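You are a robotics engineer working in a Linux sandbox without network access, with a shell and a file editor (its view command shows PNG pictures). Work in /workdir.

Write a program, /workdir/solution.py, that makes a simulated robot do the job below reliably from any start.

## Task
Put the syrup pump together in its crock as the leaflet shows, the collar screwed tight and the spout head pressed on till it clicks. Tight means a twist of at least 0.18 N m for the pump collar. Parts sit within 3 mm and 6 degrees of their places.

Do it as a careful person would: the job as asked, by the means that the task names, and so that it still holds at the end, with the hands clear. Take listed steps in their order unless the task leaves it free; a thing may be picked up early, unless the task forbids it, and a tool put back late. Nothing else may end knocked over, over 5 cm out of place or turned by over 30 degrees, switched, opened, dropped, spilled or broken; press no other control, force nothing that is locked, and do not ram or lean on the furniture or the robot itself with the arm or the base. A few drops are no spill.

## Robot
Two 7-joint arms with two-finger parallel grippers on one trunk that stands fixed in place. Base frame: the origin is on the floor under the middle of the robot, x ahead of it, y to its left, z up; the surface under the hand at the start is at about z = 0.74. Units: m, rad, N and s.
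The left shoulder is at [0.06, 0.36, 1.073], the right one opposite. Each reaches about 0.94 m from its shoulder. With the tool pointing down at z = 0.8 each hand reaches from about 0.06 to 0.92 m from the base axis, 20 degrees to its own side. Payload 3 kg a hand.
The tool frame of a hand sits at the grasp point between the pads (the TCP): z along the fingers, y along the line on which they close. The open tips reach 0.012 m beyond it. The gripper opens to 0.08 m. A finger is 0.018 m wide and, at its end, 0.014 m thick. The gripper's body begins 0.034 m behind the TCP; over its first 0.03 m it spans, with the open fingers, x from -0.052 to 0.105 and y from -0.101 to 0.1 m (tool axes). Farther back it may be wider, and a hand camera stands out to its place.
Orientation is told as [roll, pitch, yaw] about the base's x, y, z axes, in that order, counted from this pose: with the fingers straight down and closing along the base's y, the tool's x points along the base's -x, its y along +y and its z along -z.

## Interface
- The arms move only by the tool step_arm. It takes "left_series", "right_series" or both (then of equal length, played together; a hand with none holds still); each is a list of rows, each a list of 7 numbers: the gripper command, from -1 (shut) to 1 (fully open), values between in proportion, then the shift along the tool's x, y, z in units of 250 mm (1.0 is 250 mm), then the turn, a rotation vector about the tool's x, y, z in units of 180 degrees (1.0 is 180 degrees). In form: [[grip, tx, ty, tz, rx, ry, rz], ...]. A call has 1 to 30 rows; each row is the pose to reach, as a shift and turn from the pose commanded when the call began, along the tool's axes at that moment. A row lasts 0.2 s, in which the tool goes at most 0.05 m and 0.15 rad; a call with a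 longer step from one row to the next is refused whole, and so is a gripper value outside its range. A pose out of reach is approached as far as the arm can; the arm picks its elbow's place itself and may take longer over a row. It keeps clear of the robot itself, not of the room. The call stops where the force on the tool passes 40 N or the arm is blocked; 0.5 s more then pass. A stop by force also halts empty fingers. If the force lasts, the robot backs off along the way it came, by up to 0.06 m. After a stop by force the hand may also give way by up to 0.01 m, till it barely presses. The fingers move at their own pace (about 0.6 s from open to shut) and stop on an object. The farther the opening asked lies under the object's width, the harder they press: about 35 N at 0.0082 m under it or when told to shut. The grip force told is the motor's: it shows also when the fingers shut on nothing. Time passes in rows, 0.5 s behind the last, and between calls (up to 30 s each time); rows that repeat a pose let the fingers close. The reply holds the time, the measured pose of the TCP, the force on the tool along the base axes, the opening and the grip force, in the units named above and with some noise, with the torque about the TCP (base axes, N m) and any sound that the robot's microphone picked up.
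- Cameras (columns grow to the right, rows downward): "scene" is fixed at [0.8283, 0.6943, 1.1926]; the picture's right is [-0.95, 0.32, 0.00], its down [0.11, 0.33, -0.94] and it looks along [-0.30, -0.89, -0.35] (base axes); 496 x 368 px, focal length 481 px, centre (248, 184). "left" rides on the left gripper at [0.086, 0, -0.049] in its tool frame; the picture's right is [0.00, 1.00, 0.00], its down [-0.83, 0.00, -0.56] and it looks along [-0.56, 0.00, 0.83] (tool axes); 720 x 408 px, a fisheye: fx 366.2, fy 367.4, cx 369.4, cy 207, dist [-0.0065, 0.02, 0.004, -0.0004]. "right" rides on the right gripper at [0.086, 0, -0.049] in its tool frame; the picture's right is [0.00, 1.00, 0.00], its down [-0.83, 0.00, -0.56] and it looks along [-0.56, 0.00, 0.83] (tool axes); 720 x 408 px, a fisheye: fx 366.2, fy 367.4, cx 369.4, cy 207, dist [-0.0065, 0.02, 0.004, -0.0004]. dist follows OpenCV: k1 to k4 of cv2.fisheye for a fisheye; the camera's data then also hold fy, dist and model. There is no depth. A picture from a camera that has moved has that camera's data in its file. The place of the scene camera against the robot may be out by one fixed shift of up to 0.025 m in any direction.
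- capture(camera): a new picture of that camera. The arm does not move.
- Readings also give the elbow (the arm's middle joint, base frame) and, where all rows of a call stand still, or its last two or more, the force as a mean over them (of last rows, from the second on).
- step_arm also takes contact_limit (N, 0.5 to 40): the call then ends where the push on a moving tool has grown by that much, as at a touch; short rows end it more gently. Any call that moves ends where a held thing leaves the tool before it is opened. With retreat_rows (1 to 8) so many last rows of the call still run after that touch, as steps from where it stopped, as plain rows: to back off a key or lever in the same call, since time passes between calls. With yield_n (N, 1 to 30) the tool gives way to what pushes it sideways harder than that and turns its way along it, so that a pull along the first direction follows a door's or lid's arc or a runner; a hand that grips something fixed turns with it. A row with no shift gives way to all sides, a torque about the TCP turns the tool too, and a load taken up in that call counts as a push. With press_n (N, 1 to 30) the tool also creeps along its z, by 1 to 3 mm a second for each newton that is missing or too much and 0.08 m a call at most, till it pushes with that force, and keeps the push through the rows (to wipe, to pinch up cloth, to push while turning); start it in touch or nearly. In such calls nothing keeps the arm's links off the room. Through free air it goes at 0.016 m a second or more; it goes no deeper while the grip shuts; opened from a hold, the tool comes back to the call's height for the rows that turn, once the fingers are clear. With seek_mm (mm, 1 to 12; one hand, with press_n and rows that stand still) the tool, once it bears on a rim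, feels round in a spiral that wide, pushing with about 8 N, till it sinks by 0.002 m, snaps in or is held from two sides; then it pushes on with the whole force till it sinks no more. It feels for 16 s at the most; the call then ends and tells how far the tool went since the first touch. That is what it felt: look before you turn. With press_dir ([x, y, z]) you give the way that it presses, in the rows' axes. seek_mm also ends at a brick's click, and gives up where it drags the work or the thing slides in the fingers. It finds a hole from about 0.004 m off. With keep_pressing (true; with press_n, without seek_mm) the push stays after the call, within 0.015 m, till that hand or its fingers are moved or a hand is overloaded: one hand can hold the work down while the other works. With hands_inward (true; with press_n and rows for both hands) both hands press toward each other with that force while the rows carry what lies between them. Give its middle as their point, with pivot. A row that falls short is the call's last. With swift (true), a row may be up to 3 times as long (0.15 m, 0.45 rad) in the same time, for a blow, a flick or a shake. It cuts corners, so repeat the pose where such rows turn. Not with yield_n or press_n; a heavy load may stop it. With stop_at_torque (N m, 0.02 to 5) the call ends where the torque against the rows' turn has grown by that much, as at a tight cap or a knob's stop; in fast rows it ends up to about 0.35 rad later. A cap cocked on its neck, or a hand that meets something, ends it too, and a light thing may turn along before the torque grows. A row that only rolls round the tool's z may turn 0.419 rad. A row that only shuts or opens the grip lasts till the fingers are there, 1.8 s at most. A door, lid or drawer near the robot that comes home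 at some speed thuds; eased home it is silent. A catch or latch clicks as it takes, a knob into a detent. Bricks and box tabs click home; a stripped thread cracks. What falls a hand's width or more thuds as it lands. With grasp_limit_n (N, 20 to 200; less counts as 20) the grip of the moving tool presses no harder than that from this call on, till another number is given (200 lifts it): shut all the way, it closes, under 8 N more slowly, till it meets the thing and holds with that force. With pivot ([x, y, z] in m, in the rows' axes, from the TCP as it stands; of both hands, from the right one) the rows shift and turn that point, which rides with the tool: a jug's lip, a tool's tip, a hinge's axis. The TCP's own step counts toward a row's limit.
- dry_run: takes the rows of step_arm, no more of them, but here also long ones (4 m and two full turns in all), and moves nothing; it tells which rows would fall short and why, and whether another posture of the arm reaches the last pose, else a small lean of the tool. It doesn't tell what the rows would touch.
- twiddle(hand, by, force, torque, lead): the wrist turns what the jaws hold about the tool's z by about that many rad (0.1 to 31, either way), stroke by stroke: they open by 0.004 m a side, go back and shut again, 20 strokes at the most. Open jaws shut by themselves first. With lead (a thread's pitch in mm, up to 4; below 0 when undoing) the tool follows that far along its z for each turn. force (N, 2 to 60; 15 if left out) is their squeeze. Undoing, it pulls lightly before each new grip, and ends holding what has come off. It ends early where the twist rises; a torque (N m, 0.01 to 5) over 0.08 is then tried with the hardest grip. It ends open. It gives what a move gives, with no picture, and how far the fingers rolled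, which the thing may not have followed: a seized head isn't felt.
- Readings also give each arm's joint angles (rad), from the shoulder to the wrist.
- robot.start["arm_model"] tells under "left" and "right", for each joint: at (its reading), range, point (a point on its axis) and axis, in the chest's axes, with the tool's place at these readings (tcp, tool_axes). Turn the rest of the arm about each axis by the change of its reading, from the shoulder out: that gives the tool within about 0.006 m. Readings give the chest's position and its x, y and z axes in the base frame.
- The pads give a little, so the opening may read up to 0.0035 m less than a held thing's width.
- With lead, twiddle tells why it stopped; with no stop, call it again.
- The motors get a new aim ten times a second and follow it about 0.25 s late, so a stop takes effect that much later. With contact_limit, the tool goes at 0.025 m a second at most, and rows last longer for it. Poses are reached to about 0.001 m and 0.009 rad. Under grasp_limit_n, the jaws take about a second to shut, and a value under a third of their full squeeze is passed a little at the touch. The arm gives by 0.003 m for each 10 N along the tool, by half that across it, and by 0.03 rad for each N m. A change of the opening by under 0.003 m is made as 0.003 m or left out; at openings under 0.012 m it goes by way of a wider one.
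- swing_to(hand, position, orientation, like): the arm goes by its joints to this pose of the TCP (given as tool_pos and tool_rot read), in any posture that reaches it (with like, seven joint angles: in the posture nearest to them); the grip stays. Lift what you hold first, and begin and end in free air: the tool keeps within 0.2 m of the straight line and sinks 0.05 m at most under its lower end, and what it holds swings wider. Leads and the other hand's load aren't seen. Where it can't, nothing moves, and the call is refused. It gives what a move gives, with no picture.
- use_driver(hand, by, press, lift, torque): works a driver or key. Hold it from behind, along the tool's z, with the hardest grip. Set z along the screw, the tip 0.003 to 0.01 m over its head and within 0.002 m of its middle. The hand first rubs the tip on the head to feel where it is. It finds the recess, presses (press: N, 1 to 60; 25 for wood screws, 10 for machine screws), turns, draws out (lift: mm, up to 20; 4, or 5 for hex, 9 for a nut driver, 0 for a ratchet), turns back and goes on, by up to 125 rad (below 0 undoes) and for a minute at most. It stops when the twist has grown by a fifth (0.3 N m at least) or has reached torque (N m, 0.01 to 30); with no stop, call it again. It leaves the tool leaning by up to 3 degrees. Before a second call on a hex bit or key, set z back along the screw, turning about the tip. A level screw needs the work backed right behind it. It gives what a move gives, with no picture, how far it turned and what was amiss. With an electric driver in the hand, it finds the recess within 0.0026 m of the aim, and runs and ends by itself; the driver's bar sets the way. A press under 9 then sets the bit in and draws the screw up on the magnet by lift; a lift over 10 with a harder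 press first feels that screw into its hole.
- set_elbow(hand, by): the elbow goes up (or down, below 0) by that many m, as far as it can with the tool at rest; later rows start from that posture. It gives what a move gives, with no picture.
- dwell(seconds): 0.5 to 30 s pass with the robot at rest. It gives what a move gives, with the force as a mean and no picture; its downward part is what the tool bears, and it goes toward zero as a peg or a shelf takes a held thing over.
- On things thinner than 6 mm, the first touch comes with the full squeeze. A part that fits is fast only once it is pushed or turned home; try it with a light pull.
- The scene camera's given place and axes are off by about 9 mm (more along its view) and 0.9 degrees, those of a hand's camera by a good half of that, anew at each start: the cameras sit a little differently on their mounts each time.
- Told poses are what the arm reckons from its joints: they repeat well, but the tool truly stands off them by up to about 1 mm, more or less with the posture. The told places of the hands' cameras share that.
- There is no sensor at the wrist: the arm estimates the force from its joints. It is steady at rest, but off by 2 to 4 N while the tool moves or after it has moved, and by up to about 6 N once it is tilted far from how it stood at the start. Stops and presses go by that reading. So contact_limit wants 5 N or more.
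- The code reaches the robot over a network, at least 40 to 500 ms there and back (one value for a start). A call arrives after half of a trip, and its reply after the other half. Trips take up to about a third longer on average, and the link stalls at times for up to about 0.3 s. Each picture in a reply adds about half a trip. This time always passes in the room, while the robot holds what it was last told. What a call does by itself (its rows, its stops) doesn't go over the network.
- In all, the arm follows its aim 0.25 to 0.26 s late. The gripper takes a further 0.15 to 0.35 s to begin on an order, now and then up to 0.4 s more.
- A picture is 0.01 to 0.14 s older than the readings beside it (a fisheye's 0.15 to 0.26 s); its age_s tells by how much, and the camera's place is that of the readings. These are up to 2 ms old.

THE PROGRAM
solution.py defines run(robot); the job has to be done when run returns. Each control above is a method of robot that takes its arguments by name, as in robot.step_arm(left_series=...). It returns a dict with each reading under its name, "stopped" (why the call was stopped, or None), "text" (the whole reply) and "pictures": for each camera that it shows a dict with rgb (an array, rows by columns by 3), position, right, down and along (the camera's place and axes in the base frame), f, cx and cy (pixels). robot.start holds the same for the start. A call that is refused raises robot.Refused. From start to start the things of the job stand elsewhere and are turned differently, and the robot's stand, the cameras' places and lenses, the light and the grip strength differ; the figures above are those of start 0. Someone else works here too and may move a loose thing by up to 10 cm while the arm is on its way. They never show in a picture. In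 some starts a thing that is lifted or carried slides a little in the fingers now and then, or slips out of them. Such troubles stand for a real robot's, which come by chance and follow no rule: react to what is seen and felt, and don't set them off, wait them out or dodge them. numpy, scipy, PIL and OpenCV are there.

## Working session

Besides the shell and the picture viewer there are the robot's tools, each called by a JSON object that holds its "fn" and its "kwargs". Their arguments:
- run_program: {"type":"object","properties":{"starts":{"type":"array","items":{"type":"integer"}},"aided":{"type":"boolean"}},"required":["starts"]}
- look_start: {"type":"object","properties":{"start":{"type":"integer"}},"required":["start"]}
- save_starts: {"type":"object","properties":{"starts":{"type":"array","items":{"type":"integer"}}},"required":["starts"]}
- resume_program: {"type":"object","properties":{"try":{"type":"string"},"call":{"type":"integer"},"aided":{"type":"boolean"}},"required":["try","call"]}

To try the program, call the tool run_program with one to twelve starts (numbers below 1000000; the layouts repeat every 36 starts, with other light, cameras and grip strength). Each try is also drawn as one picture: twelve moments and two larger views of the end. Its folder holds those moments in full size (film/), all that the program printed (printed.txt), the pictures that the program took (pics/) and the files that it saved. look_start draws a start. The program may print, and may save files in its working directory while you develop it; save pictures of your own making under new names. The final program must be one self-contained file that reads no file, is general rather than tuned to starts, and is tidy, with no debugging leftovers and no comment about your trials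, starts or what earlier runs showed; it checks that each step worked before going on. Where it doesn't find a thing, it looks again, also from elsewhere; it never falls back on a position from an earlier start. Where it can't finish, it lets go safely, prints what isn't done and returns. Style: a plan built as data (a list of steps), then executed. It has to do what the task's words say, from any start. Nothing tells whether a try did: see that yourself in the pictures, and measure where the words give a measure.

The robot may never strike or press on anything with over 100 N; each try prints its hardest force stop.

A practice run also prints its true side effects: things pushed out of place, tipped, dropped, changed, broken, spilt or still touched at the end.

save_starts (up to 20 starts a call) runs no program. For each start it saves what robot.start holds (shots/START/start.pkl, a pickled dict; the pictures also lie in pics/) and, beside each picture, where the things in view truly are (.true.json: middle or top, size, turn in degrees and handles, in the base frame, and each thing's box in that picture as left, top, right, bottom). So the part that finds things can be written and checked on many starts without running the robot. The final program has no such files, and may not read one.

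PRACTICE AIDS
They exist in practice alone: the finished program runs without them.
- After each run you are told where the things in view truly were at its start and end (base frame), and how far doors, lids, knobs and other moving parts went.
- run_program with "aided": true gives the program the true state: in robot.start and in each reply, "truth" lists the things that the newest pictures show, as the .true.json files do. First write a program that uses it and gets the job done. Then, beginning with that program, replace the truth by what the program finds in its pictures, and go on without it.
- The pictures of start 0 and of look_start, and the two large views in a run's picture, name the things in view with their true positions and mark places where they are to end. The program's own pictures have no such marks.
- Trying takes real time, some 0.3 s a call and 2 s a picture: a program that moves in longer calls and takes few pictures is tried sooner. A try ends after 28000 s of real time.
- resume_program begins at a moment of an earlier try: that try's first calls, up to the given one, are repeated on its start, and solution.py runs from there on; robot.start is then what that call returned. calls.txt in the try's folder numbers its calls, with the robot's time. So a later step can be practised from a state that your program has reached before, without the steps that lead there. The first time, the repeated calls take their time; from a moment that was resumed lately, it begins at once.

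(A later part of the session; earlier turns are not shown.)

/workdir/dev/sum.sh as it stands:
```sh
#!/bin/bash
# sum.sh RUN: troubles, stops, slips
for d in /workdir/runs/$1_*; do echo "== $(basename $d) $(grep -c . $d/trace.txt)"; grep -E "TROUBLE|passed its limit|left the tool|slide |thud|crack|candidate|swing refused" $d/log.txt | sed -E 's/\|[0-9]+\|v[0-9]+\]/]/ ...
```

```bash
cd /workdir; cat dev/hook.py; tail -3 runs/078_start118/trace.txt | cut -c1-600
```

```text
# ---- dev hook
import pickle as _pk, time as _time
np.set_printoptions(precision=4, suppress=True, linewidth=200)
_KN = {'block': 'drying block', 'crock': 'syrup crock', 'neck seal': 'neck seal', 'barrel': 'pump barrel', 'ball': 'valve ball', 'spring': 'pump spring', 'plunger': 'pump plunger', 'portion ring': 'portion ring', 'collar': 'pump collar', 'spout head': 'spout head'}
_G = dict(link=None, n=0, T={}, views=[], notes=[], job=None, quiet=[])
def _fmt(x):
    if isinstance(x, (float, np.floating)): return f'{x:.4g}'
    if isinstance(x, np.ndarray): return str(np.round(x, 4 if np.abs(x).max() < 1.5 and x.size == 3 and abs(x[2]) > 0.7 and abs(x[0]) > 0.2 else 1).tolist())
    return str(x)
def note(*a, truth=None):
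    L = _G['link']; s = f"[{_G['n']}|{L.readings['clock']:.0f}|v{len(_G['views'])-1}] " + ' '.join(map(_fmt, a))
    if truth and _KN[truth[0].name] in _G['T']:
        t = _G['T'][_KN[truth[0].name]]; s += f" || T {t['centre']} tilt {t['tilt']} yaw {t['yaw']} z {t['foot_top_z']}"
        if truth[1] is not None:
            b = truth[1]; h = t['size'][2] / 2; c = carry(b.frame, np.array([0.028 if truth[0] is SPOUT else 0, 0, h])); s += f" err {np.round((c - t['centre']) * 1e3, 1).tolist()}"
            if truth[0] in (SPOUT, CROCK): s += f" dyaw {np.degrees(wrap(bearing(b.frame[:3, 0]) - np.radians(t['yaw'] - 90))):.1f}"
    _G['notes'].append(s); open('log.txt', 'a').write(s + '\n')
_call = Link.call
def _logged(self, control, **kw):
    _G['link'] = self; _G['n'] += 1; r = _call(self, control, **kw)
    for t in r.get('truth') or []:
        o = _G['T'].get(t['name']); _G['T'][t['name']] = t
        if o and norm(np.subtract(o['centre'], t['centre'])) > 0.004 and max(o['foot_top_z'][0], t['foot_top_z'][0]) < 0.757: note('MOVED', t['name'], o['centre'], t['centre'], t['tilt'])
    hs = [h for h in ('left', 'right') if h + '_series' in kw or kw.get('hand') == h]
    if r.get('stopped') or r.get('heard'): note('  stop', control, str(r.get('stopped'))[:110], r.get('heard'), *[np.array(r[h + k], float) for h in hs for k in ('_tool_pos', '_wrist_force')], *[r[h + '_opening'] for h in hs])
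    J = _G["job"]; t = _G["T"].get(_KN[J.to_do[0].kind.name] if J and J.to_do else "neck seal")
    if hs: open('trace.txt', 'a').write(f"[{_G['n']}|{r['clock']:.1f}] {control} {len(kw.get(hs[0] + '_series', ''))} " + ' '.join(f'{k}={v}' for k, v in kw.items() if k in ('contact_limit', 'press_n', 'grasp_limit_n', 'stop_at_torque', 'seek_mm')) + f" {hs[0][0]} " + ' '.join(str(r[hs[0] + k]) for k in ('_tool_pos', '_tool_rot', '_wrist_force', '_opening', '_gripper_force')) + f" Mz {r[hs[0] + '_moment'][2]} {str(r.get('stopped') or '')[:60]} {r.get('heard') or ''}" + (f" T {t['centre']} {t['tilt']} {t['yaw']}" if t else '') + '\n')
    if control == 'capture':
        h = kw['camera']; L = self.readings; p = dict(r['pictures'][h]); p['rgb'] = cv2.imencode('.png', p['rgb'])[1]
        _G['views'].append(dict(pic=p, hand=h, pose=np.r_[L[h + '_tool_pos'], L[h + '_tool_rot']], w=L[h + '_opening'], q=L[h + '_joint angles'], T={k: v for k, v in _G['T'].items()}, n=_G['n']))
    return r
Link.call = _logged
_init = Job.__init__
def _newinit(self, robot): _init(self, robot); _G['job'] = self
Job.__init__ = _newinit
_fit = Job.fit
_KINDS = {k.name: k for k in (CROCK, BLOCK, REST, *(s.kind for s in PLAN))}
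def _dump(self, again):
    S = self.scene
    _pk.dump(dict(crock=S.crock.frame, fitted={k.name: f for k, f in S.fitted.items()}, loose={k.name: b.frame for k, b in S.loose.items()}, stands={k.name: b.frame for k, b in S.stands.items()}, may_slide=[k.name for k in self.may_slide], clutter=S.clutter, on_table=S.on_table, mounts=[a.mount for a in S.arms],
                  grips=[a.grip for a in S.arms], left=len(self.to_do), again=again, failed=self.failed, model=self.link.readings['arm_model'], T=_G['T']), open(f"state_{_G['n']}.pkl", 'wb'))
    note('STEP', self.to_do[0].kind.name, again)
def _newfit(self, step, part):
    if not part: _dump(self, False)
    return _fit(self, step, part)
Job.fit = _newfit
_again = Job.look_again
def _newagain(self):
    if _G.pop('skip', False): return None
    _dump(self, True); _G['fails'] = _G.get('fails', 0) + 1
    if _G['fails'] > _G.get('most', 7): raise RuntimeError('too many')
    return _again(self)
Job.look_again = _newagain
def _resume(robot, path, steps=None):
    J, again = _restore(robot, path); J.calibrated = True; _G['skip'] = not again
    if steps: del PLAN[len(PLAN) - len(J.to_do) + steps:]; J.to_do = J.to_do[:steps]
    try: J.work(); print('left:', [s.kind.name for s in J.to_do])
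    finally: _pk.dump(dict(views=_G['views'], mounts={a.side: a.mount for a in J.scene.arms}, notes=_G['notes']), open('views.pkl', 'wb'))
def _restore(robot, path):
    D = _pk.load(open(path, 'rb')); robot.start['arm_model'] = D['model']; J = Job(robot); S = J.scene; _G['link'] = J.link; _G['T'] = D['T']
    S.crock = S.crock.at(D['crock'])
    for n, f in D['fitted'].items():
        if n != 'crock': S.join(_KINDS[n], Body(_KINDS[n].solids, D['crock'] @ f))
    S.loose = {_KINDS[n]: Body(_KINDS[n].solids, f) for n, f in D['loose'].items()}; S.clutter, S.on_table = D['clutter'], D['on_table']; S.stands = {_KINDS[n]: Body(_KINDS[n].solids, f) for n, f in D['stands'].items()}; J.may_slide = [_KINDS[n] for n in D['may_slide']]
    for a, m, g in zip(S.arms, D['mounts'], D['grips']): a.mount, a.grip = m, g
    J.to_do = J.to_do[-D['left']:]; J.failed = D['failed']
    return J, D['again']
_run = run
def run(robot):
    t0 = _time.process_time()
    try: _run(robot)
    except RuntimeError as e: print(e)
    finally:
        J = _G['job']
        _pk.dump(dict(views=_G['views'], mounts={a.side: a.mount for a in J.scene.arms}, notes=_G['notes']), open('views.pkl', 'wb'))
        print('cpu', round(_time.process_time() - t0), 'calls', _G['n'], 'views', len(_G['views']))
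[898|1860.3] step_arm 5  r [0.6009, -0.0354, 1.0636] [0.002, 0.002, 0.237] [-0.8, -0.5, -2.1] 0.0436 0.0 Mz -0.04   T [0.601, -0.035, 0.879] 0 -79.0
[899|1861.4] step_arm 2  r [0.6012, -0.0353, 1.1002] [0.002, 0.002, 0.237] [-0.2, -0.9, -1.4] 0.0436 0.2 Mz -0.12   T [0.601, -0.035, 0.879] 0 -79.0
[900|1863.9] swing_to 0  r [0.3795, -0.5001, 1.1197] [0.002, -0.003, 0.002] [-0.6, -1.3, -0.1] 0.0436 0.0 Mz -0.03   T [0.601, -0.035, 0.879] 0 -79.0
```

{"fn": "run_program", "kwargs": {"starts": [123,125,126,127,128,129], "aided": true}}

```text
start 123: the program ran to its end; ended at 1762 s after 907 calls; force stops 0; side effects: none; picture: runs/079_start123/film.png
truly, at the start (base frame, m): neck seal middle [0.594, 0.115, 0.759], turned -144.0 degrees; pump barrel middle [0.832, 0.009, 0.796], turned -172.0 degrees; valve ball middle [0.667, 0.284, 0.748], turned 116.0 degrees; pump spring middle [0.873, 0.062, 0.765], turned 120.0 degrees; pump plunger middle [0.662, -0.109, 0.779], turned 60.0 degrees; portion ring middle [0.509, 0.045, 0.747], turned -83.0 degrees; pump collar middle [0.573, -0.163, 0.752], turned -50.0 degrees; spout head middle [0.378, 0.006, 0.755], turned 142.0 degrees; syrup crock middle [0.601, -0.035, 0.809], turned -135.0 degrees; syrup pump leaflet middle [0.744, -0.277, 0.873], turned -139.0 degrees; valve rest middle [0.62, 0.134, 0.75], turned -144.0 degrees; orange granola card middle [0.837, 0.457, 0.771], turned -135.0 degrees; drying block middle [0.76, 0.095, 0.765], turned -135.0 degrees; teal muesli card middle [0.868, 0.426, 0.771], turned -135.0 degrees; card holder middle [0.852, 0.442, 0.751], turned -135.0 degrees
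truly, at the end (base frame, m): pump plunger middle [0.6, -0.034, 0.89], turned -76.0 degrees; portion ring middle [0.6, -0.034, 0.899], turned 112.0 degrees; pump collar middle [0.6, -0.034, 0.879], turned 137.0 degrees; spout head middle [0.581, -0.014, 0.932], turned -137.0 degrees
Mishap at the spring: the left arm stopped: stopped in row 5 (left hand): the held thing left the tool.
Mishap at the spout head: the spout head is not where it was.
The pump is put together, the collar is tight and the spout head has clicked.
cpu 103 calls 907 views 145

start 125: the program ran to its end; ended at 1481 s after 669 calls; force stops 0; side effects: none; picture: runs/079_start125/film.png
truly, at the start (base frame, m): neck seal middle [0.447, 0.12, 0.759], turned -106.0 degrees; pump barrel middle [0.411, 0.017, 0.796], turned -2.0 degrees; valve ball middle [0.468, -0.078, 0.748], turned 65.0 degrees; pump spring middle [0.556, 0.184, 0.765], turned 153.0 degrees; pump plunger middle [0.553, 0.265, 0.779], turned -140.0 degrees; portion ring middle [0.416, -0.11, 0.747], turned -108.0 degrees; pump collar middle [0.691, -0.276, 0.752], turned -62.0 degrees; spout head middle [0.519, -0.298, 0.755], turned -25.0 degrees; syrup crock middle [0.6, -0.05, 0.809], turned -90.0 degrees; drying block middle [0.62, 0.155, 0.765], turned -90.0 degrees; valve rest middle [0.456, 0.15, 0.75], turned -106.0 degrees; teal muesli card middle [0.462, 0.465, 0.771], turned -90.0 degrees; orange granola card middle [0.418, 0.465, 0.771], turned -90.0 degrees; hopper seal middle [0.558, 0.466, 0.747], turned -90.0 degrees; card holder middle [0.44, 0.465, 0.751], turned -90.0 degrees; wheel housing middle [0.558, 0.558, 0.77], turned -90.0 degrees
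truly, at the end (base frame, m): pump barrel middle [0.602, -0.051, 0.829], turned 23.0 degrees; pump spring middle [0.603, -0.051, 0.825], turned 87.0 degrees; pump plunger middle [0.601, -0.051, 0.89], turned 170.0 degrees; portion ring middle [0.601, -0.051, 0.899], turned 78.0 degrees; pump collar middle [0.6, -0.051, 0.879], turned 21.0 degrees; spout head middle [0.573, -0.051, 0.932], turned -90.0 degrees; teal muesli card middle [0.462, 0.465, 0.771], turned -90.0 degrees; card holder middle [0.44, 0.465, 0.751], turned -90.0 degrees; wheel knob middle [0.45, 0.578, 0.75], turned -90.0 degrees; wheel housing middle [0.558, 0.558, 0.77], turned -90.0 degrees; paddle wheel middle [0.449, 0.66, 0.759], turned -90.0 degrees; hopper seal middle [0.558, 0.466, 0.747], turned -90.0 degrees; dispenser chute middle [0.558, 0.65, 0.758], turned -90.0 degrees
The pump is put together, the collar is tight and the spout head has clicked.
cpu 55 calls 669 views 98

start 126: the program ran to its end; ended at 1452 s after 674 calls; force stops 0; side effects: none; picture: runs/079_start126/film.png
truly, at the start (base frame, m): neck seal middle [0.696, 0.07, 0.759], turned -139.0 degrees; pump barrel middle [0.768, 0.199, 0.796], turned 179.0 degrees; valve ball middle [0.581, -0.005, 0.748], turned 73.0 degrees; pump spring middle [0.66, 0.172, 0.765], turned 157.0 degrees; pump plunger middle [0.722, -0.196, 0.779], turned -90.0 degrees; portion ring middle [0.429, -0.26, 0.747], turned -172.0 degrees; pump collar middle [0.608, -0.283, 0.752], turned 2.0 degrees; spout head middle [0.346, -0.179, 0.755], turned -49.0 degrees; valve rest middle [0.72, 0.091, 0.75], turned -139.0 degrees; syrup crock middle [0.601, -0.106, 0.809], turned -135.0 degrees; drying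 block middle [0.76, 0.025, 0.765], turned -135.0 degrees; syrup pump leaflet middle [0.81, -0.314, 0.873], turned -132.0 degrees
truly, at the end (base frame, m): pump plunger middle [0.602, -0.107, 0.89], turned 170.0 degrees; portion ring middle [0.602, -0.107, 0.899], turned 6.0 degrees; pump collar middle [0.601, -0.107, 0.879], turned -124.0 degrees; spout head middle [0.582, -0.087, 0.932], turned -136.0 degrees
The pump is put together, the collar is tight and the spout head has clicked.
cpu 58 calls 674 views 98

start 127: the program ran to its end; ended at 1419 s after 678 calls; force stops 0; side effects: none; picture: runs/079_start127/film.png
truly, at the start (base frame, m): neck seal middle [0.549, 0.104, 0.759], turned -122.0 degrees; pump barrel middle [0.572, 0.011, 0.796], turned -138.0 degrees; valve ball middle [0.844, -0.005, 0.748], turned 19.0 degrees; pump spring middle [0.499, 0.042, 0.765], turned -144.0 degrees; pump plunger middle [0.711, 0.199, 0.779], turned 69.0 degrees; portion ring middle [0.532, -0.096, 0.747], turned -17.0 degrees; pump collar middle [0.513, -0.245, 0.752], turned -147.0 degrees; spout head middle [0.389, -0.192, 0.755], turned -155.0 degrees; syrup crock middle [0.636, -0.071, 0.809], turned -135.0 degrees; valve rest middle [0.566, 0.131, 0.75], turned -122.0 degrees; syrup pump leaflet middle [0.778, -0.324, 0.873], turned -138.0 degrees; drying block middle [0.795, 0.06, 0.765], turned -135.0 degrees
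truly, at the end (base frame, m): pump plunger middle [0.638, -0.068, 0.89], turned 88.0 degrees; portion ring middle [0.638, -0.068, 0.899], turned -61.0 degrees; pump collar middle [0.638, -0.069, 0.879], turned -128.0 degrees; spout head middle [0.619, -0.049, 0.932], turned -136.0 degrees
The pump is put together, the collar is tight and the spout head has clicked.
cpu 58 calls 678 views 98

start 128: the program ran to its end; ended at 1718 s after 793 calls; force stops 0; side effects: none; picture: runs/079_start128/film.png
truly, at the start (base frame, m): neck seal middle [0.52, 0.114, 0.759], turned -116.0 degrees; pump barrel middle [0.886, 0.075, 0.796], turned -62.0 degrees; valve ball middle [0.814, 0.227, 0.748], turned -15.0 degrees; pump spring middle [0.574, 0.063, 0.765], turned 7.0 degrees; pump plunger middle [0.422, 0.063, 0.779], turned -115.0 degrees; portion ring middle [0.555, -0.121, 0.747], turned 152.0 degrees; pump collar middle [0.454, -0.224, 0.752], turned -81.0 degrees; spout head middle [0.365, -0.126, 0.755], turned -56.0 degrees; syrup pump leaflet middle [0.69, -0.252, 0.873], turned -135.0 degrees; valve rest middle [0.534, 0.143, 0.75], turned -116.0 degrees; syrup crock middle [0.601, -0.035, 0.809], turned -135.0 degrees; drying block middle [0.76, 0.095, 0.765], turned -135.0 degrees
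truly, at the end (base frame, m): pump plunger middle [0.6, -0.034, 0.89], turned -166.0 degrees; portion ring middle [0.6, -0.033, 0.899], turned -152.0 degrees; pump collar middle [0.6, -0.034, 0.879], turned -123.0 degrees; spout head middle [0.582, -0.013, 0.932], turned -138.0 degrees
Mishap at the portion ring: the portion ring is not where it was.
The pump is put together, the collar is tight and the spout head has clicked.
cpu 100 calls 793 views 122

start 129: the program ran to its end; ended at 1496 s after 810 calls; force stops 0; side effects: none; picture: runs/079_start129/film.png
truly, at the start (base frame, m): neck seal middle [0.308, 0.182, 0.759], turned -114.0 degrees; pump barrel middle [0.373, 0.385, 0.796], turned 112.0 degrees; valve ball middle [0.302, 0.037, 0.748], turned 74.0 degrees; pump spring middle [0.346, 0.038, 0.765], turned -100.0 degrees; pump plunger middle [0.6, 0.021, 0.779], turned 159.0 degrees; portion ring middle [0.607, -0.064, 0.747], turned 100.0 degrees; pump collar middle [0.544, -0.167, 0.752], turned -106.0 degrees; spout head middle [0.434, -0.166, 0.755], turned -99.0 degrees; syrup crock middle [0.5, 0.05, 0.809], turned -90.0 degrees; drying block middle [0.52, 0.255, 0.765], turned -90.0 degrees; syrup pump leaflet middle [0.793, 0.047, 0.873], turned -90.0 degrees; valve rest middle [0.321, 0.212, 0.75], turned -114.0 degrees
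truly, at the end (base frame, m): pump plunger middle [0.5, 0.049, 0.89], turned -175.0 degrees; portion ring middle [0.5, 0.049, 0.899], turned -48.0 degrees; pump collar middle [0.5, 0.048, 0.879], turned 150.0 degrees; spout head middle [0.472, 0.048, 0.932], turned -89.0 degrees; teal muesli card middle [0.362, 0.565, 0.771], turned -90.0 degrees; orange granola card middle [0.318, 0.565, 0.771], turned -90.0 degrees; card holder middle [0.34, 0.565, 0.751], turned -90.0 degrees; hopper seal middle [0.458, 0.566, 0.747], turned -90.0 degrees; wheel housing middle [0.458, 0.658, 0.77], turned -90.0 degrees; wheel knob middle [0.35, 0.678, 0.75], turned -90.0 degrees; hopper lid middle [0.576, 0.608, 0.754], turned -90.0 degrees; dispenser chute middle [0.458, 0.75, 0.758], turned -90.0 degrees; clear hopper middle [0.572, 0.735, 0.792], turned -90.0 degrees; paddle wheel middle [0.349, 0.76, 0.759], turned -90.0 degrees; drying block middle [0.52, 0.255, 0.765], turned -90.0 degrees
Mishap at the collar: the collar is not where it was.
The pump is put together, the collar is tight and the spout head has clicked.
cpu 80 calls 810 views 122
```

```bash
cd /workdir; cat > dev/fin.sh <<'E'
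#!/bin/bash
# fin.sh RUN: crock yaw at label and stroke result
for d in /workdir/runs/$1_*; do echo "$(basename $d) stroke: $(grep stroke $d/log.txt | grep -o 'tilt [0-9]*' | tr '\n' ' ') crock $(grep '] label' $d/log.txt | tail -1 | grep -o 'yaw [-0-9.]* z')"; done
E
chmod +x dev/fin.sh; dev/fin.sh 079; dev/sum.sh 079 | grep -v -E "candidate|thud"
```

```text
079_start123 stroke: tilt 29  crock yaw -137.0 z
079_start125 stroke: tilt 29  crock yaw -89.0 z
079_start126 stroke: tilt 29  crock yaw -137.0 z
079_start127 stroke: tilt 17  crock yaw -136.0 z
079_start128 stroke: tilt 29  crock yaw -139.0 z
079_start129 stroke: tilt 26  crock yaw -89.0 z
== 079_start123 617
[400]   r 5 (left hand): the held thing left the tool; the commanded pose is now the measured one None [.8742 .0631 .9443] [-0.5 1.5 -0.5] 0
[400] TROUBLE the left arm stopped: stopped in row 5 (left hand): the held thing left the tool; the commanded pose is now the measured one || T [.833 
[746] TROUBLE the spout head is not where it was || T [.316 -.059 .755] tilt 0
== 079_start125 473
== 079_start126 478
== 079_start127 482
== 079_start128 549
[582] TROUBLE the portion ring is not where it was || T [.592 -.173 .747] tilt 0
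== 079_start129 566
[493] TROUBLE the collar is not where it was || T [.588 -.133 .752] tilt 0
```

{"fn": "run_program", "kwargs": {"starts": [130,131,132,133,134,135], "aided": true}}

```text
start 130: the program ran to its end; ended at 1735 s after 910 calls; force stops 0; side effects: none; picture: runs/080_start130/film.png
truly, at the start (base frame, m): neck seal middle [0.631, 0.054, 0.759], turned -139.0 degrees; pump barrel middle [0.649, 0.203, 0.796], turned -120.0 degrees; valve ball middle [0.853, -0.007, 0.748], turned 173.0 degrees; pump spring middle [0.758, 0.2, 0.765], turned -117.0 degrees; pump plunger middle [0.454, -0.076, 0.779], turned -50.0 degrees; portion ring middle [0.515, -0.02, 0.747], turned 175.0 degrees; pump collar middle [0.554, -0.291, 0.752], turned -79.0 degrees; spout head middle [0.442, -0.139, 0.755], turned 50.0 degrees; syrup pump leaflet middle [0.803, -0.306, 0.873], turned -128.0 degrees; syrup crock middle [0.601, -0.106, 0.809], turned -135.0 degrees; valve rest middle [0.655, 0.075, 0.75], turned -139.0 degrees; drying block middle [0.76, 0.025, 0.765], turned -135.0 degrees
truly, at the end (base frame, m): pump plunger middle [0.601, -0.106, 0.89], turned 55.0 degrees; portion ring middle [0.601, -0.105, 0.899], turned -5.0 degrees; pump collar middle [0.601, -0.106, 0.879], turned 2.0 degrees; spout head middle [0.581, -0.086, 0.932], turned -136.0 degrees
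Mishap at the ball: room had to be made at the ball.
Mishap at the collar: the collar is not where it was.
The pump is put together, the collar is tight and the spout head has clicked.
cpu 123 calls 910 views 143

start 131: the program ran to its end; ended at 4587 s after 2418 calls; force stops 0; side effects: none; picture: runs/080_start131/film.png
truly, at the start (base frame, m): neck seal middle [0.506, 0.041, 0.759], turned -137.0 degrees; pump barrel middle [0.868, 0.163, 0.796], turned -29.0 degrees; valve ball middle [0.634, -0.025, 0.748], turned -175.0 degrees; pump spring middle [0.581, -0.214, 0.765], turned 37.0 degrees; pump plunger middle [0.791, -0.056, 0.779], turned -7.0 degrees; portion ring middle [0.415, -0.093, 0.747], turned 64.0 degrees; pump collar middle [0.418, -0.313, 0.752], turned 103.0 degrees; spout head middle [0.37, -0.163, 0.755], turned 132.0 degrees; valve rest middle [0.529, 0.063, 0.75], turned -137.0 degrees; syrup pump leaflet middle [0.686, -0.326, 0.873], turned -139.0 degrees; drying block middle [0.76, 0.025, 0.765], turned -135.0 degrees; syrup crock middle [0.601, -0.106, 0.809], turned -135.0 degrees; orange granola card middle [0.837, 0.387, 0.771], turned -135.0 degrees; teal muesli card middle [0.868, 0.356, 0.771], turned -135.0 degrees
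truly, at the end (base frame, m): neck seal middle [0.601, -0.106, 0.878], turned -157.0 degrees; pump barrel middle [0.601, -0.107, 0.829], turned 129.0 degrees; pump plunger middle [0.444, -0.211, 0.749], turned -50.0 degrees; portion ring middle [0.415, -0.093, 0.747], turned 64.0 degrees; pump collar middle [0.418, -0.313, 0.752], turned 103.0 degrees; spout head middle [0.37, -0.163, 0.755], turned 132.0 degrees
Mishap at the plunger: the right arm stopped: stopped in row 5 (right hand): the held thing left the tool.
Mishap at the plunger: room had to be made at the plunger.
Mishap at the plunger: the right arm stopped: stopped in row 7 (right hand): the held thing left the tool.
Mishap at the plunger: the plunger can't be got ready.
Mishap at the plunger: the plunger can't be got ready.
Mishap at the plunger: the plunger can't be got ready.
Mishap at the plunger: the plunger can't be got ready.
Mishap at the plunger: the plunger can't be got ready.
too many
cpu 332 calls 2418 views 391

start 132: the program ran to its end; ended at 1336 s after 679 calls; force stops 0; side effects: none; picture: runs/080_start132/film.png
truly, at the start (base frame, m): neck seal middle [0.562, 0.09, 0.759], turned -146.0 degrees; pump barrel middle [0.715, -0.011, 0.796], turned 30.0 degrees; valve ball middle [0.792, -0.037, 0.748], turned 139.0 degrees; pump spring middle [0.756, -0.129, 0.765], turned 149.0 degrees; pump plunger middle [0.587, -0.217, 0.779], turned 86.0 degrees; portion ring middle [0.489, -0.205, 0.747], turned 140.0 degrees; pump collar middle [0.524, -0.128, 0.752], turned -52.0 degrees; spout head middle [0.442, -0.007, 0.755], turned 174.0 degrees; syrup crock middle [0.636, -0.071, 0.809], turned -135.0 degrees; syrup pump leaflet middle [0.842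, -0.267, 0.873], turned -129.0 degrees; valve rest middle [0.588, 0.107, 0.75], turned -146.0 degrees
truly, at the end (base frame, m): pump plunger middle [0.636, -0.068, 0.89], turned 90.0 degrees; portion ring middle [0.636, -0.068, 0.899], turned 171.0 degrees; pump collar middle [0.636, -0.068, 0.879], turned -171.0 degrees; spout head middle [0.617, -0.048, 0.932], turned -136.0 degrees
The pump is put together, the collar is tight and the spout head has clicked.
cpu 60 calls 679 views 98

start 133: the program ran to its end; ended at 1489 s after 684 calls; force stops 0; side effects: none; picture: runs/080_start133/film.png
truly, at the start (base frame, m): neck seal middle [0.426, 0.176, 0.759], turned -102.0 degrees; pump barrel middle [0.723, 0.215, 0.796], turned 56.0 degrees; valve ball middle [0.55, -0.06, 0.748], turned 60.0 degrees; pump spring middle [0.473, 0.031, 0.765], turned 114.0 degrees; pump plunger middle [0.584, -0.137, 0.779], turned 25.0 degrees; portion ring middle [0.447, -0.028, 0.747], turned 71.0 degrees; pump collar middle [0.688, -0.08, 0.752], turned 31.0 degrees; spout head middle [0.445, -0.115, 0.755], turned 65.0 degrees; valve rest middle [0.433, 0.207, 0.75], turned -102.0 degrees; syrup crock middle [0.6, 0.05, 0.809], turned -90.0 degrees; drying block middle [0.62, 0.255, 0.765], turned -90.0 degrees; teal muesli card middle [0.462, 0.565, 0.771], turned -90.0 degrees; orange granola card middle [0.418, 0.565, 0.771], turned -90.0 degrees
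truly, at the end (base frame, m): pump plunger middle [0.603, 0.051, 0.89], turned 79.0 degrees; portion ring middle [0.602, 0.052, 0.899], turned -156.0 degrees; pump collar middle [0.602, 0.051, 0.879], turned -158.0 degrees; spout head middle [0.575, 0.051, 0.932], turned -89.0 degrees; hopper seal middle [0.558, 0.566, 0.747], turned -90.0 degrees
The pump is put together, the collar is tight and the spout head has clicked.
cpu 60 calls 684 views 98

start 134: the program ran to its end; ended at 1431 s after 684 calls; force stops 1, the hardest at 42 N; side effects: none; picture: runs/080_start134/film.png
truly, at the start (base frame, m): neck seal middle [0.646, 0.076, 0.759], turned -129.0 degrees; pump barrel middle [0.523, 0.007, 0.796], turned -34.0 degrees; valve ball middle [0.588, 0.118, 0.748], turned 23.0 degrees; pump spring middle [0.573, 0.053, 0.765], turned -177.0 degrees; pump plunger middle [0.696, -0.139, 0.779], turned -59.0 degrees; portion ring middle [0.443, -0.221, 0.747], turned 83.0 degrees; pump collar middle [0.464, -0.328, 0.752], turned -25.0 degrees; spout head middle [0.362, -0.149, 0.755], turned 175.0 degrees; valve rest middle [0.666, 0.101, 0.75], turned -129.0 degrees; syrup crock middle [0.601, -0.106, 0.809], turned -135.0 degrees; drying block middle [0.76, 0.025, 0.765], turned -135.0 degrees
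truly, at the end (base frame, m): portion ring middle [0.601, -0.106, 0.899], turned -107.0 degrees; pump collar middle [0.601, -0.106, 0.879], turned -36.0 degrees; spout head middle [0.581, -0.086, 0.932], turned -134.0 degrees
The pump is put together, the collar is tight and the spout head has clicked.
cpu 65 calls 684 views 98

start 135: the program ran to its end; ended at 1368 s after 680 calls; force stops 0; side effects: none; picture: runs/080_start135/film.png
truly, at the start (base frame, m): neck seal middle [0.676, 0.215, 0.759], turned -109.0 degrees; pump barrel middle [0.73, 0.154, 0.796], turned 41.0 degrees; valve ball middle [0.502, 0.066, 0.748], turned -25.0 degrees; pump spring middle [0.845, 0.256, 0.765], turned -25.0 degrees; pump plunger middle [0.783, 0.223, 0.779], turned -146.0 degrees; portion ring middle [0.311, -0.032, 0.747], turned -67.0 degrees; pump collar middle [0.54, -0.265, 0.752], turned 128.0 degrees; spout head middle [0.425, -0.142, 0.755], turned -65.0 degrees; syrup pump leaflet middle [0.816, -0.254, 0.873], turned -139.0 degrees; syrup crock middle [0.636, 0.0, 0.809], turned -135.0 degrees; valve rest middle [0.687, 0.245, 0.75], turned -109.0 degrees; drying block middle [0.795, 0.131, 0.765], turned -135.0 degrees
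truly, at the end (base frame, m): pump plunger middle [0.637, 0.001, 0.89], turned -148.0 degrees; portion ring middle [0.637, 0.001, 0.899], turned 9.0 degrees; pump collar middle [0.637, 0.0, 0.879], turned -104.0 degrees; spout head middle [0.617, 0.02, 0.932], turned -134.0 degrees
The pump is put together, the collar is tight and the spout head has clicked.
cpu 52 calls 680 views 98
```

```bash
cd /workdir; dev/fin.sh 080; dev/sum.sh 080 | grep -v -E "candidate|thud"
```

```text
080_start130 stroke: tilt 29  crock yaw -136.0 z
080_start131 stroke: tilt 30  crock 
080_start132 stroke: tilt 26  crock yaw -137.0 z
080_start133 stroke: tilt 29  crock yaw -90.0 z
080_start134 stroke: tilt 27  crock yaw -135.0 z
080_start135 stroke: tilt 21  crock yaw -135.0 z
== 080_start130 624
[350] slide [2 0 -1] || T [0.76 .024 .777] tilt 1
[351] slide [1.7 0.1 -0.9] || T [.734 .052 .777] tilt 1
[356] TROUBLE room had to be made at the ball || T [.853 -.007 .748] tilt 0
[596] TROUBLE the collar is not where it was || T [.589 -.226 .752] tilt 0
== 080_start131 1636
[442]   r 5 (right hand): the held thing left the tool; the commanded pose is now the measured one None [.789 -.0569 .9509] [-0.5 1.1 -1.6] 0
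[442] TROUBLE the right arm stopped: stopped in row 5 (right hand): the held thing left the tool; the commanded pose is now the measured one || T [.82
[548] slide [1.9 0 -0.4] || T [.761 .025 .765] tilt 0
[549] slide [-1.3 -3.7 -0.4] || T [.735 .052 .766] tilt 0
[554] TROUBLE room had to be made at the plunger || T [.825 .022 .749] tilt 97
[665]   r 7 (right hand): the held thing left the tool; the commanded pose is now the measured one None [.8243 .021 .7766] [-0.4 -1 -1.3] 0
[665] TROUBLE the right arm stopped: stopped in row 7 (right hand): the held thing left the tool; the commanded pose is now the measured one || T [.81
[1021] TROUBLE the plunger can't be got ready || T [.448 -.223 .749] tilt 97
[1368] TROUBLE the plunger can't be got ready || T [.447 -0.22 .749] tilt 97
[1717] TROUBLE the plunger can't be got ready || T [.447 -.219 .749] tilt 97
[2061] TROUBLE the plunger can't be got ready || T [.446 -.214 .749] tilt 97
[2412] TROUBLE the plunger can't be got ready || T [.444 -.211 .749] tilt 97
== 080_start132 483
== 080_start133 488
== 080_start134 488
[551]   r 4 (right hand): F 42 N None [.601 -.1057 .8949] [-1 -0.4 1.9] .0539
[551] tight stopped in row 4 (right hand): F 42 N ); the commanded pose is now the measured one [0.3 0.1 -0] || T [.601 -.106 .879] tilt 0
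== 080_start135 484
```

```bash
cd /workdir; awk -F'[][|]' '$2>=420 && $2<=1030' runs/080_start131/log.txt | grep -v -E "found|crock [0-9]|first look|carry|inside" | sed -E 's/\|[0-9]+\|v([0-9]+)\]/ v\1]/; s/, / /g; s/\.0\b//g; s/0\.([0-9]{3})/.\1/g' | cut -c1-175 | head -70; ls runs/080_start131 | tr '\n' ' '
```

```text
[424 v65] STEP plunger False
[424 v65] grasp plunger set down right .8429 .002532 5.73 5.73
[430 v66] confirm plunger .9257 [0.79 -.0564 0.74] || T [.791 -.056 .779] tilt 0 yaw -7 z [0.74 .819] err [-1 -0.4 0.5]
[433 v67] confirm plunger .9144 [.7897 -.0565 0.74] || T [.791 -.056 .779] tilt 0 yaw -7 z [0.74 .819] err [-1.3 -0.5 0.5]
[438 v67] holds plunger .0116 || T [.791 -.056 0.78] tilt 0 yaw -7 z [0.74 .819]
[440 v68] gripped plunger [-0.5 0.2 0] || T [.791 -.056 0.78] tilt 0 yaw -7 z [0.74 .819] err [-1.1 0 -0.5]
[441 v68] MOVED pump plunger [.791 -.056 0.78] [.791 -.056 .785] 0
[442 v68] MOVED pump plunger [.791 -.056 .785] [.824 .021 .751] 93
[442 v68]   stop step_arm stopped in row 5 (right hand): the held thing left the tool; the commanded pose is now the measured one None [.789 -.0569 .9509] [-0.5 1.1 -1.6] 0
[442 v68] TROUBLE the right arm stopped: stopped in row 5 (right hand): the held thing left the tool; the commanded pose is now the measured one || T [.824 .021 .751] tilt 93 
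[449 v68] STEP plunger True
[505 v82] stand block .2533 [.7993 .0625 0.74] -135.4
[515 v84] on seat plunger -0 [-0.5 -0.7 5.3] [-0.1 -0.1 0] || T [.825 .022 .749] tilt 97 yaw -26 z [.729 0.77] err [-225.4 -129.5 145.8]
[515 v84] candidate plunger .5444 [.824 .022 .7494] 97.5 || T [.825 .022 .749] tilt 97 yaw -26 z [.729 0.77]
[536 v88] examined plunger .6271 [.8255 .0212 .7494] 97.5 || T [.825 .022 .749] tilt 97 yaw -26 z [.729 0.77]
[536 v88] STEP plunger False
[536 v88] room crock [0 0 0] 25.29 False
[536 v88] room crock [0 0 0] 25.26 False
[536 v88] room crock [0 0 0] 24.23 False
[536 v88] room crock [-0 0 0] 24.23 False
[536 v88] room crock [-0 0 0] 24.32 False
[536 v88] room crock [-0 -0 0] 24.27 False
[536 v88] room crock [0 -0 0] 24.25 False
[536 v88] room crock [0 -0 0] 24.24 False
[536 v88] room block [0 0 0] 9.743 1.064
[536 v88] room block [-0 0 0] 9.528 1.054
[536 v88] room block [-0 0 0] 40.77 False
[536 v88] room block [-0 -0 0] 120.8 False
[547 v88] holds block .0601 || T [0.76 .025 .765] tilt 0 yaw -135 z [0.74 0.79]
[548 v88] slide [1.9 0 -0.4] || T [.761 .025 .765] tilt 0 yaw -134 z [0.74 0.79]
[549 v88] MOVED drying block [.761 .025 .765] [.735 .052 .766] 0
[549 v88] slide [-1.3 -3.7 -0.4] || T [.735 .052 .766] tilt 0 yaw -135 z [.741 .791]
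[554 v88] TROUBLE room had to be made at the plunger || T [.825 .022 .749] tilt 97 yaw -26 z [.729 0.77]
[560 v88] STEP plunger True
[616 v102] stand block .2915 [.7739 .0889 0.74] -135.4
[626 v104] on seat plunger -0 [-1.9 0.3 7.3] [-0.5 0.2 -0] || T [.825 .022 .749] tilt 97 yaw -26 z [.729 0.77] err [-226.4 -128.3 147.8]
[626 v104] candidate plunger .7236 [.8242 .0215 .7494] 97.5 || T [.825 .022 .749] tilt 97 yaw -26 z [.729 0.77]
[647 v108] examined plunger .8359 [.8255 .0211 .7494] 97.5 || T [.825 .022 .749] tilt 97 yaw -26 z [.729 0.77]
[647 v108] STEP plunger False
[647 v108] grasp plunger lay aside right 9.535 .06438 40.11 40.11
[654 v109] confirm plunger .8171 [.8087 -.0149 .7545] || T [.825 .022 .749] tilt 97 yaw -26 z [.729 0.77] err [-0.6 -1 0.4]
[657 v110] confirm plunger .8305 [.8083 -.0148 .7545] || T [.825 .022 .749] tilt 97 yaw -26 z [.729 0.77] err [-1 -0.9 0.4]
[664 v110] holds plunger .0109 || T [.825 .022 .749] tilt 97 yaw -26 z [.729 .769]
[665 v110] MOVED pump plunger [.825 .022 .749] [.812 .031 .749] 97
[665 v110]   stop step_arm stopped in row 7 (right hand): the held thing left the tool; the commanded pose is now the measured one None [.8243 .021 .7766] [-0.4 -1 -1.3] 0
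[665 v110] TROUBLE the right arm stopped: stopped in row 7 (right hand): the held thing left the tool; the commanded pose is now the measured one || T [.812 .031 .749] tilt 97
[672 v110] STEP plunger True
[728 v124] stand block .3007 [.7745 .0896 0.74] -134.8
[738 v126] on seat plunger -0 [-1 -1.5 6.4] [0 -0.8 -0] || T [.809 .033 .749] tilt 97 yaw 119 z [.729 0.77] err [-210.1 -141.1 146.9]
[738 v126] candidate plunger .7191 [.8085 .0319 .7494] 97.5 || T [.809 .033 .749] tilt 97 yaw 119 z [.729 0.77]
[759 v130] examined plunger .8499 [.8093 .0318 .7494] 97.5 || T [.809 .033 .749] tilt 97 yaw 119 z [.729 0.77]
[759 v130] STEP plunger False
[759 v130] room crock [0 0 0] 12.07 False
[759 v130] room crock [0 0 0] 12.06 False
[759 v130] room crock [0 0 0] 12.02 False
[759 v130] room crock [-0 0 0] 12.01 False
[759 v130] room crock [-0 0 0] 12.02 False
[759 v130] room crock [-0 -0 0] 12.04 False
[759 v130] room crock [0 -0 0] 12.05 False
[759 v130] room crock [0 -0 0] 12.06 False
[759 v130] grasp plunger lay aside right 12.04 3.621 22.92 22.92
[766 v131] confirm plunger .7524 [.7838 .0022 .7545] || T [.809 .033 .749] tilt 97 yaw 119 z [.729 0.77] err [-0.8 -0.1 0.4]
[769 v132] confirm plunger .8056 [.7838 .0027 .7545] || T [.809 .033 .749] tilt 97 yaw 119 z [.729 0.77] err [-0.8 0.3 0.4]
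[772 v132] MOVED drying block [.736 .051 .765] [.731 .057 .765] 0
[777 v132] holds plunger .0109 || T [.808 .033 .749] tilt 97 yaw 119 z [.729 0.77]
[778 v132] MOVED pump plunger [.808 .033 .749] [.809 .033 .769] 97
[783 v132] MOVED pump plunger [.446 -.202 0.75] [.446 -.195 .749] 97
[805 v136] examined plunger .8302 [.4451 -.1951 .7494] 97.5 || T [.446 -.195 .749] tilt 97 yaw 109 z [.728 .771]
[805 v136] grasp plunger lay aside right 7.554 .0002233 5.73 5.73
[811 v137] confirm plunger .8808 [.4847 -.1917 .7545] || T [.446 -.195 .749] tilt 97 yaw 109 z [.728 .771] err [-0.4 0.3 0.4]
calls.txt film film.png log.txt pics printed.txt solution.py state_1027.pkl state_1113.pkl state_121.pkl state_1374.pkl state_1460.pkl state_1723.pkl state_1809.pkl state_2067.pkl state_2153.pkl state_2418.pkl state_280.pkl state_344.pkl state_384.pkl state_424.pkl state_449.pkl state_536.pkl state_560.pkl state_647.pkl state_672.pkl state_759.pkl trace.txt views.pkl 
```

```bash
cd /workdir; cat dev/c2.py; ls dev; cat src/40_shape.py | sed -n 1,140p
```

```text
src=open('/workdir/dev/census.py').read(); exec(src[:src.index("if __name__")])
import time
for s in map(int,sys.argv[1:]):
    t0=time.time(); J=scene_of(s); S=J.scene; step=PLAN[0]; g=S.grasp_for(step,[]); ob=S.obstacles(SEAL)
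    if not g: print(s,'NONE'); continue
    o=describe(g,ob,step)[10:]; rel=np.degrees(wrap(bearing(g.start[:3,0])-bearing(S.stands[REST].frame[:3,0])))
    S.loose[SEAL]=S.loose[SEAL].at(g.start).moved(-0.008*g.start[:3,0]-0.0008*UP,-0.5*g.start[:3,1])
    h=S.grasp_for(step,[])
    print(s,o,f'cr {g.crowding:.1f} rel {rel:.0f} |',describe(h,ob,step)[20:] if h else None,f'cr {h.crowding:.1f} tips {(h.start@inv(h.held))[2,3]-0.012:.4f} {time.time()-t0:.0f}s',flush=True)
b.sh
c2.py
cam.py
census.py
dsheet.py
ed.py
f0.py
f1.py
f2.py
f3.py
fin.sh
g1.py
hook.py
lay.py
lg.sh
m1.py
mk.sh
mounts.pkl
off.py
r1.py
r2.py
r3.py
s1.py
sh.py
shapes.py
sheet.py
sift.py
sl.sh
slips.py
st.py
sub.py
sum.sh
t1.py
t10.py
t11.py
t12.py
t13.py
t14.py
t15.py
t16.py
t17.py
t18.py
t19.py
t2.py
t20.py
t21.py
t22.py
t23.py
t24.py
t25.py
t26.py
t27.py
t28.py
t3.py
t4.py
t5.py
t6.py
t7.py
t8.py
t9.py
true.py
v.py
v2.py
v3.py
v4.py
x1.py
x10.py
x11.py
x12.py
x13.py
x14.py
x15.py
x16.py
x17.py
x18.py
x19.py
x2.py
x3.py
x4.py
x5.py
x6.py
x7.py
x8.py
x9.py
# ---------------------------------------------------------------- shapes and their outlines


def circle(count):
    angles = np.linspace(0, 2 * np.pi, count, endpoint=False)
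    return np.column_stack([np.cos(angles), np.sin(angles), 0 * angles])


class Lathe:
    """A round solid. Its profile lists (radius, height) in mm, from the bottom up the outside and down the inside.

    Only the corners listed in creases show as lines on the solid; the others show where they bound it.
    """

    def __init__(self, *profile, creases=(), seat=np.eye(4)):
        self.profile = np.array(profile, float) / 1000
        self.creases, self.seat = creases, seat

    @cached_property
    def surface(self):
        rings = []
        for start, end in zip(self.profile, self.profile[1:]):
            for radius, height in np.linspace(start, end, int(norm(end - start) / 0.005) + 2):
                rings.append(radius * circle(int(2 * np.pi * radius / 0.005) + 4) + height * UP)
        return np.vstack(rings)

    def hides(self, points, eye):
        """Whether the solid lies between the points and the eye, all in its own frame."""
        rays = unit(eye - points)
        slope = np.where(np.abs(rays[:, 2:]) < 1e-4, 1e-4, rays[:, 2:])
        (radius, height), (widen, rise) = self.profile[:-1].T, np.diff(self.profile, axis=0).T
        start, pace = (height - points[:, 2:]) / slope, rise / slope
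        first = points[:, None, :2] + start[..., None] * rays[:, None, :2]
        drift = pace[..., None] * rays[:, None, :2]
        a = (drift ** 2).sum(2) - widen ** 2 + 1e-15
        b = (first * drift).sum(2) - radius * widen
        c = (first ** 2).sum(2) - radius ** 2
        root = np.sqrt(np.maximum(b * b - a * c, 0))
        shares = np.stack([-b - root, -b + root]) / a
        return ((root > 0) & (shares >= 0) & (shares <= 1) & (start + shares * pace > 0.0007)).any((0, 2))

    def outline(self, eye, spacing):
        """Points and tangents of the rims, and of the lines where the sides turn away from the eye."""
        points, tangents = [], []
        sides = np.diff(self.profile, axis=0)
        for k, (radius, height) in enumerate(self.profile[:-1]):
            if radius > 0:
                outward = circle(int(np.clip(2 * np.pi * radius / spacing, 16, 120)))
                facing = [rise * (outward @ eye - radius) > widen * (eye[2] - height) for widen, rise in sides[[k - 1, k]]]
                outward = outward[(facing[0] != facing[1]) | (k in self.creases)]
                points.append(radius * outward + height * UP)
                tangents.append(np.cross(UP, outward))
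        for (r0, z0), (r1, z1) in zip(self.profile, self.profile[1:]):
            cosine = (r0 + (r1 - r0) * (eye[2] - z0) / (z1 - z0)) / (np.hypot(*eye[:2]) + 1e-9) if z1 > z0 else 2
            if abs(cosine) < 1:
                count = int(np.clip(round(np.hypot(r1 - r0, z1 - z0) / spacing), 1, 30))
                shares = (np.arange(count)[:, None] + 0.5) / count
                for angle in np.arctan2(eye[1], eye[0]) + np.array([-1, 1]) * np.arccos(cosine):
                    low, high = (np.array([r * np.cos(angle), r * np.sin(angle), z]) for r, z in ((r0, z0), (r1, z1)))
                    points.append(low + shares * (high - low))
                    tangents.append(np.tile(unit(high - low), (count, 1)))
        return np.vstack(points or [np.zeros((0, 3))]), np.vstack(tangents or [np.zeros((0, 3))])


class Sphere(Lathe):
    def __init__(self, radius):
        super().__init__(*[(radius * np.sin(angle), radius - radius * np.cos(angle)) for angle in np.linspace(0, np.pi, 9)])
        self.radius = radius / 1000

    def outline(self, eye, spacing):
        toward = unit(eye - self.radius * UP)
        outward = Rotation.align_vectors(toward, UP)[0].apply(circle(24))
        return self.radius * (UP + outward), np.cross(toward, outward)


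class Box:
    """A solid that only has to be avoided, told by points all over its top and on that top's rim."""
    seat = np.eye(4)

    def __init__(self, back, front, half, height):
        along, across = np.meshgrid(np.linspace(back, front, int((front - back) / 0.004)), np.linspace(-half, half, int(half / 0.002)))
        top = np.dstack([along, across, np.full_like(along, height)])
        self.rim, self.surface = np.vstack([top[0, ::2], top[-1, ::2], top[::2, 0], top[::2, -1]]), top.reshape(-1, 3)


@dataclass
class Body:
    """A thing made of solids, and its frame, whose origin is the middle of its foot."""
    solids: tuple
    frame: np.ndarray

    @property
    def foot(self):
        return self.frame[:3, 3]

    @property
    def top(self):
        return carry(self.frame, self.solids[0].profile[:, 1].max() * UP)

    @property
    def middle(self):
        return (self.foot + self.top) / 2

    @property
    def tilt(self):
        return np.arccos(np.clip(self.frame[2, 2], -1, 1))

    def at(self, frame):
        return Body(self.solids, frame)

    def moved(self, shift=(0, 0, 0), turn=(0, 0, 0)):
        """The body, turned about its middle and shifted, both in base axes."""
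        return self.at(frame_of(self.middle + shift, turn) @ frame_of(-self.middle) @ self.frame)

    def joined(self, other):
        """This body with the other one fixed to it."""
        added = [copy(solid) for solid in other.solids]
        for solid in added:
            solid.seat = inv(self.frame) @ other.frame @ solid.seat
        return Body((*self.solids, *added), self.frame)

    def surface(self):
        return np.vstack([carry(self.frame @ solid.seat, solid.surface) for solid in self.solids])

    def hides(self, points, eye):
        hidden = np.zeros(len(points), bool)
        for solid in self.solids:
            inward = inv(self.frame @ solid.seat)
            hidden |= solid.hides(carry(inward, points), carry(inward, eye))
        return hidden

    def contour(self, eye, spacing):
        """Points and tangents of the outline for this eye, hidden or not, in the body's frame."""
        points, tangents = [], []
        for solid in self.solids:
            own = solid.outline(carry(inv(self.frame @ solid.seat), eye), spacing)
            points.append(carry(solid.seat, own[0]))
            tangents.append(own[1] @ solid.seat[:3, :3].T)
        return np.vstack(points), np.vstack(tangents)
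```

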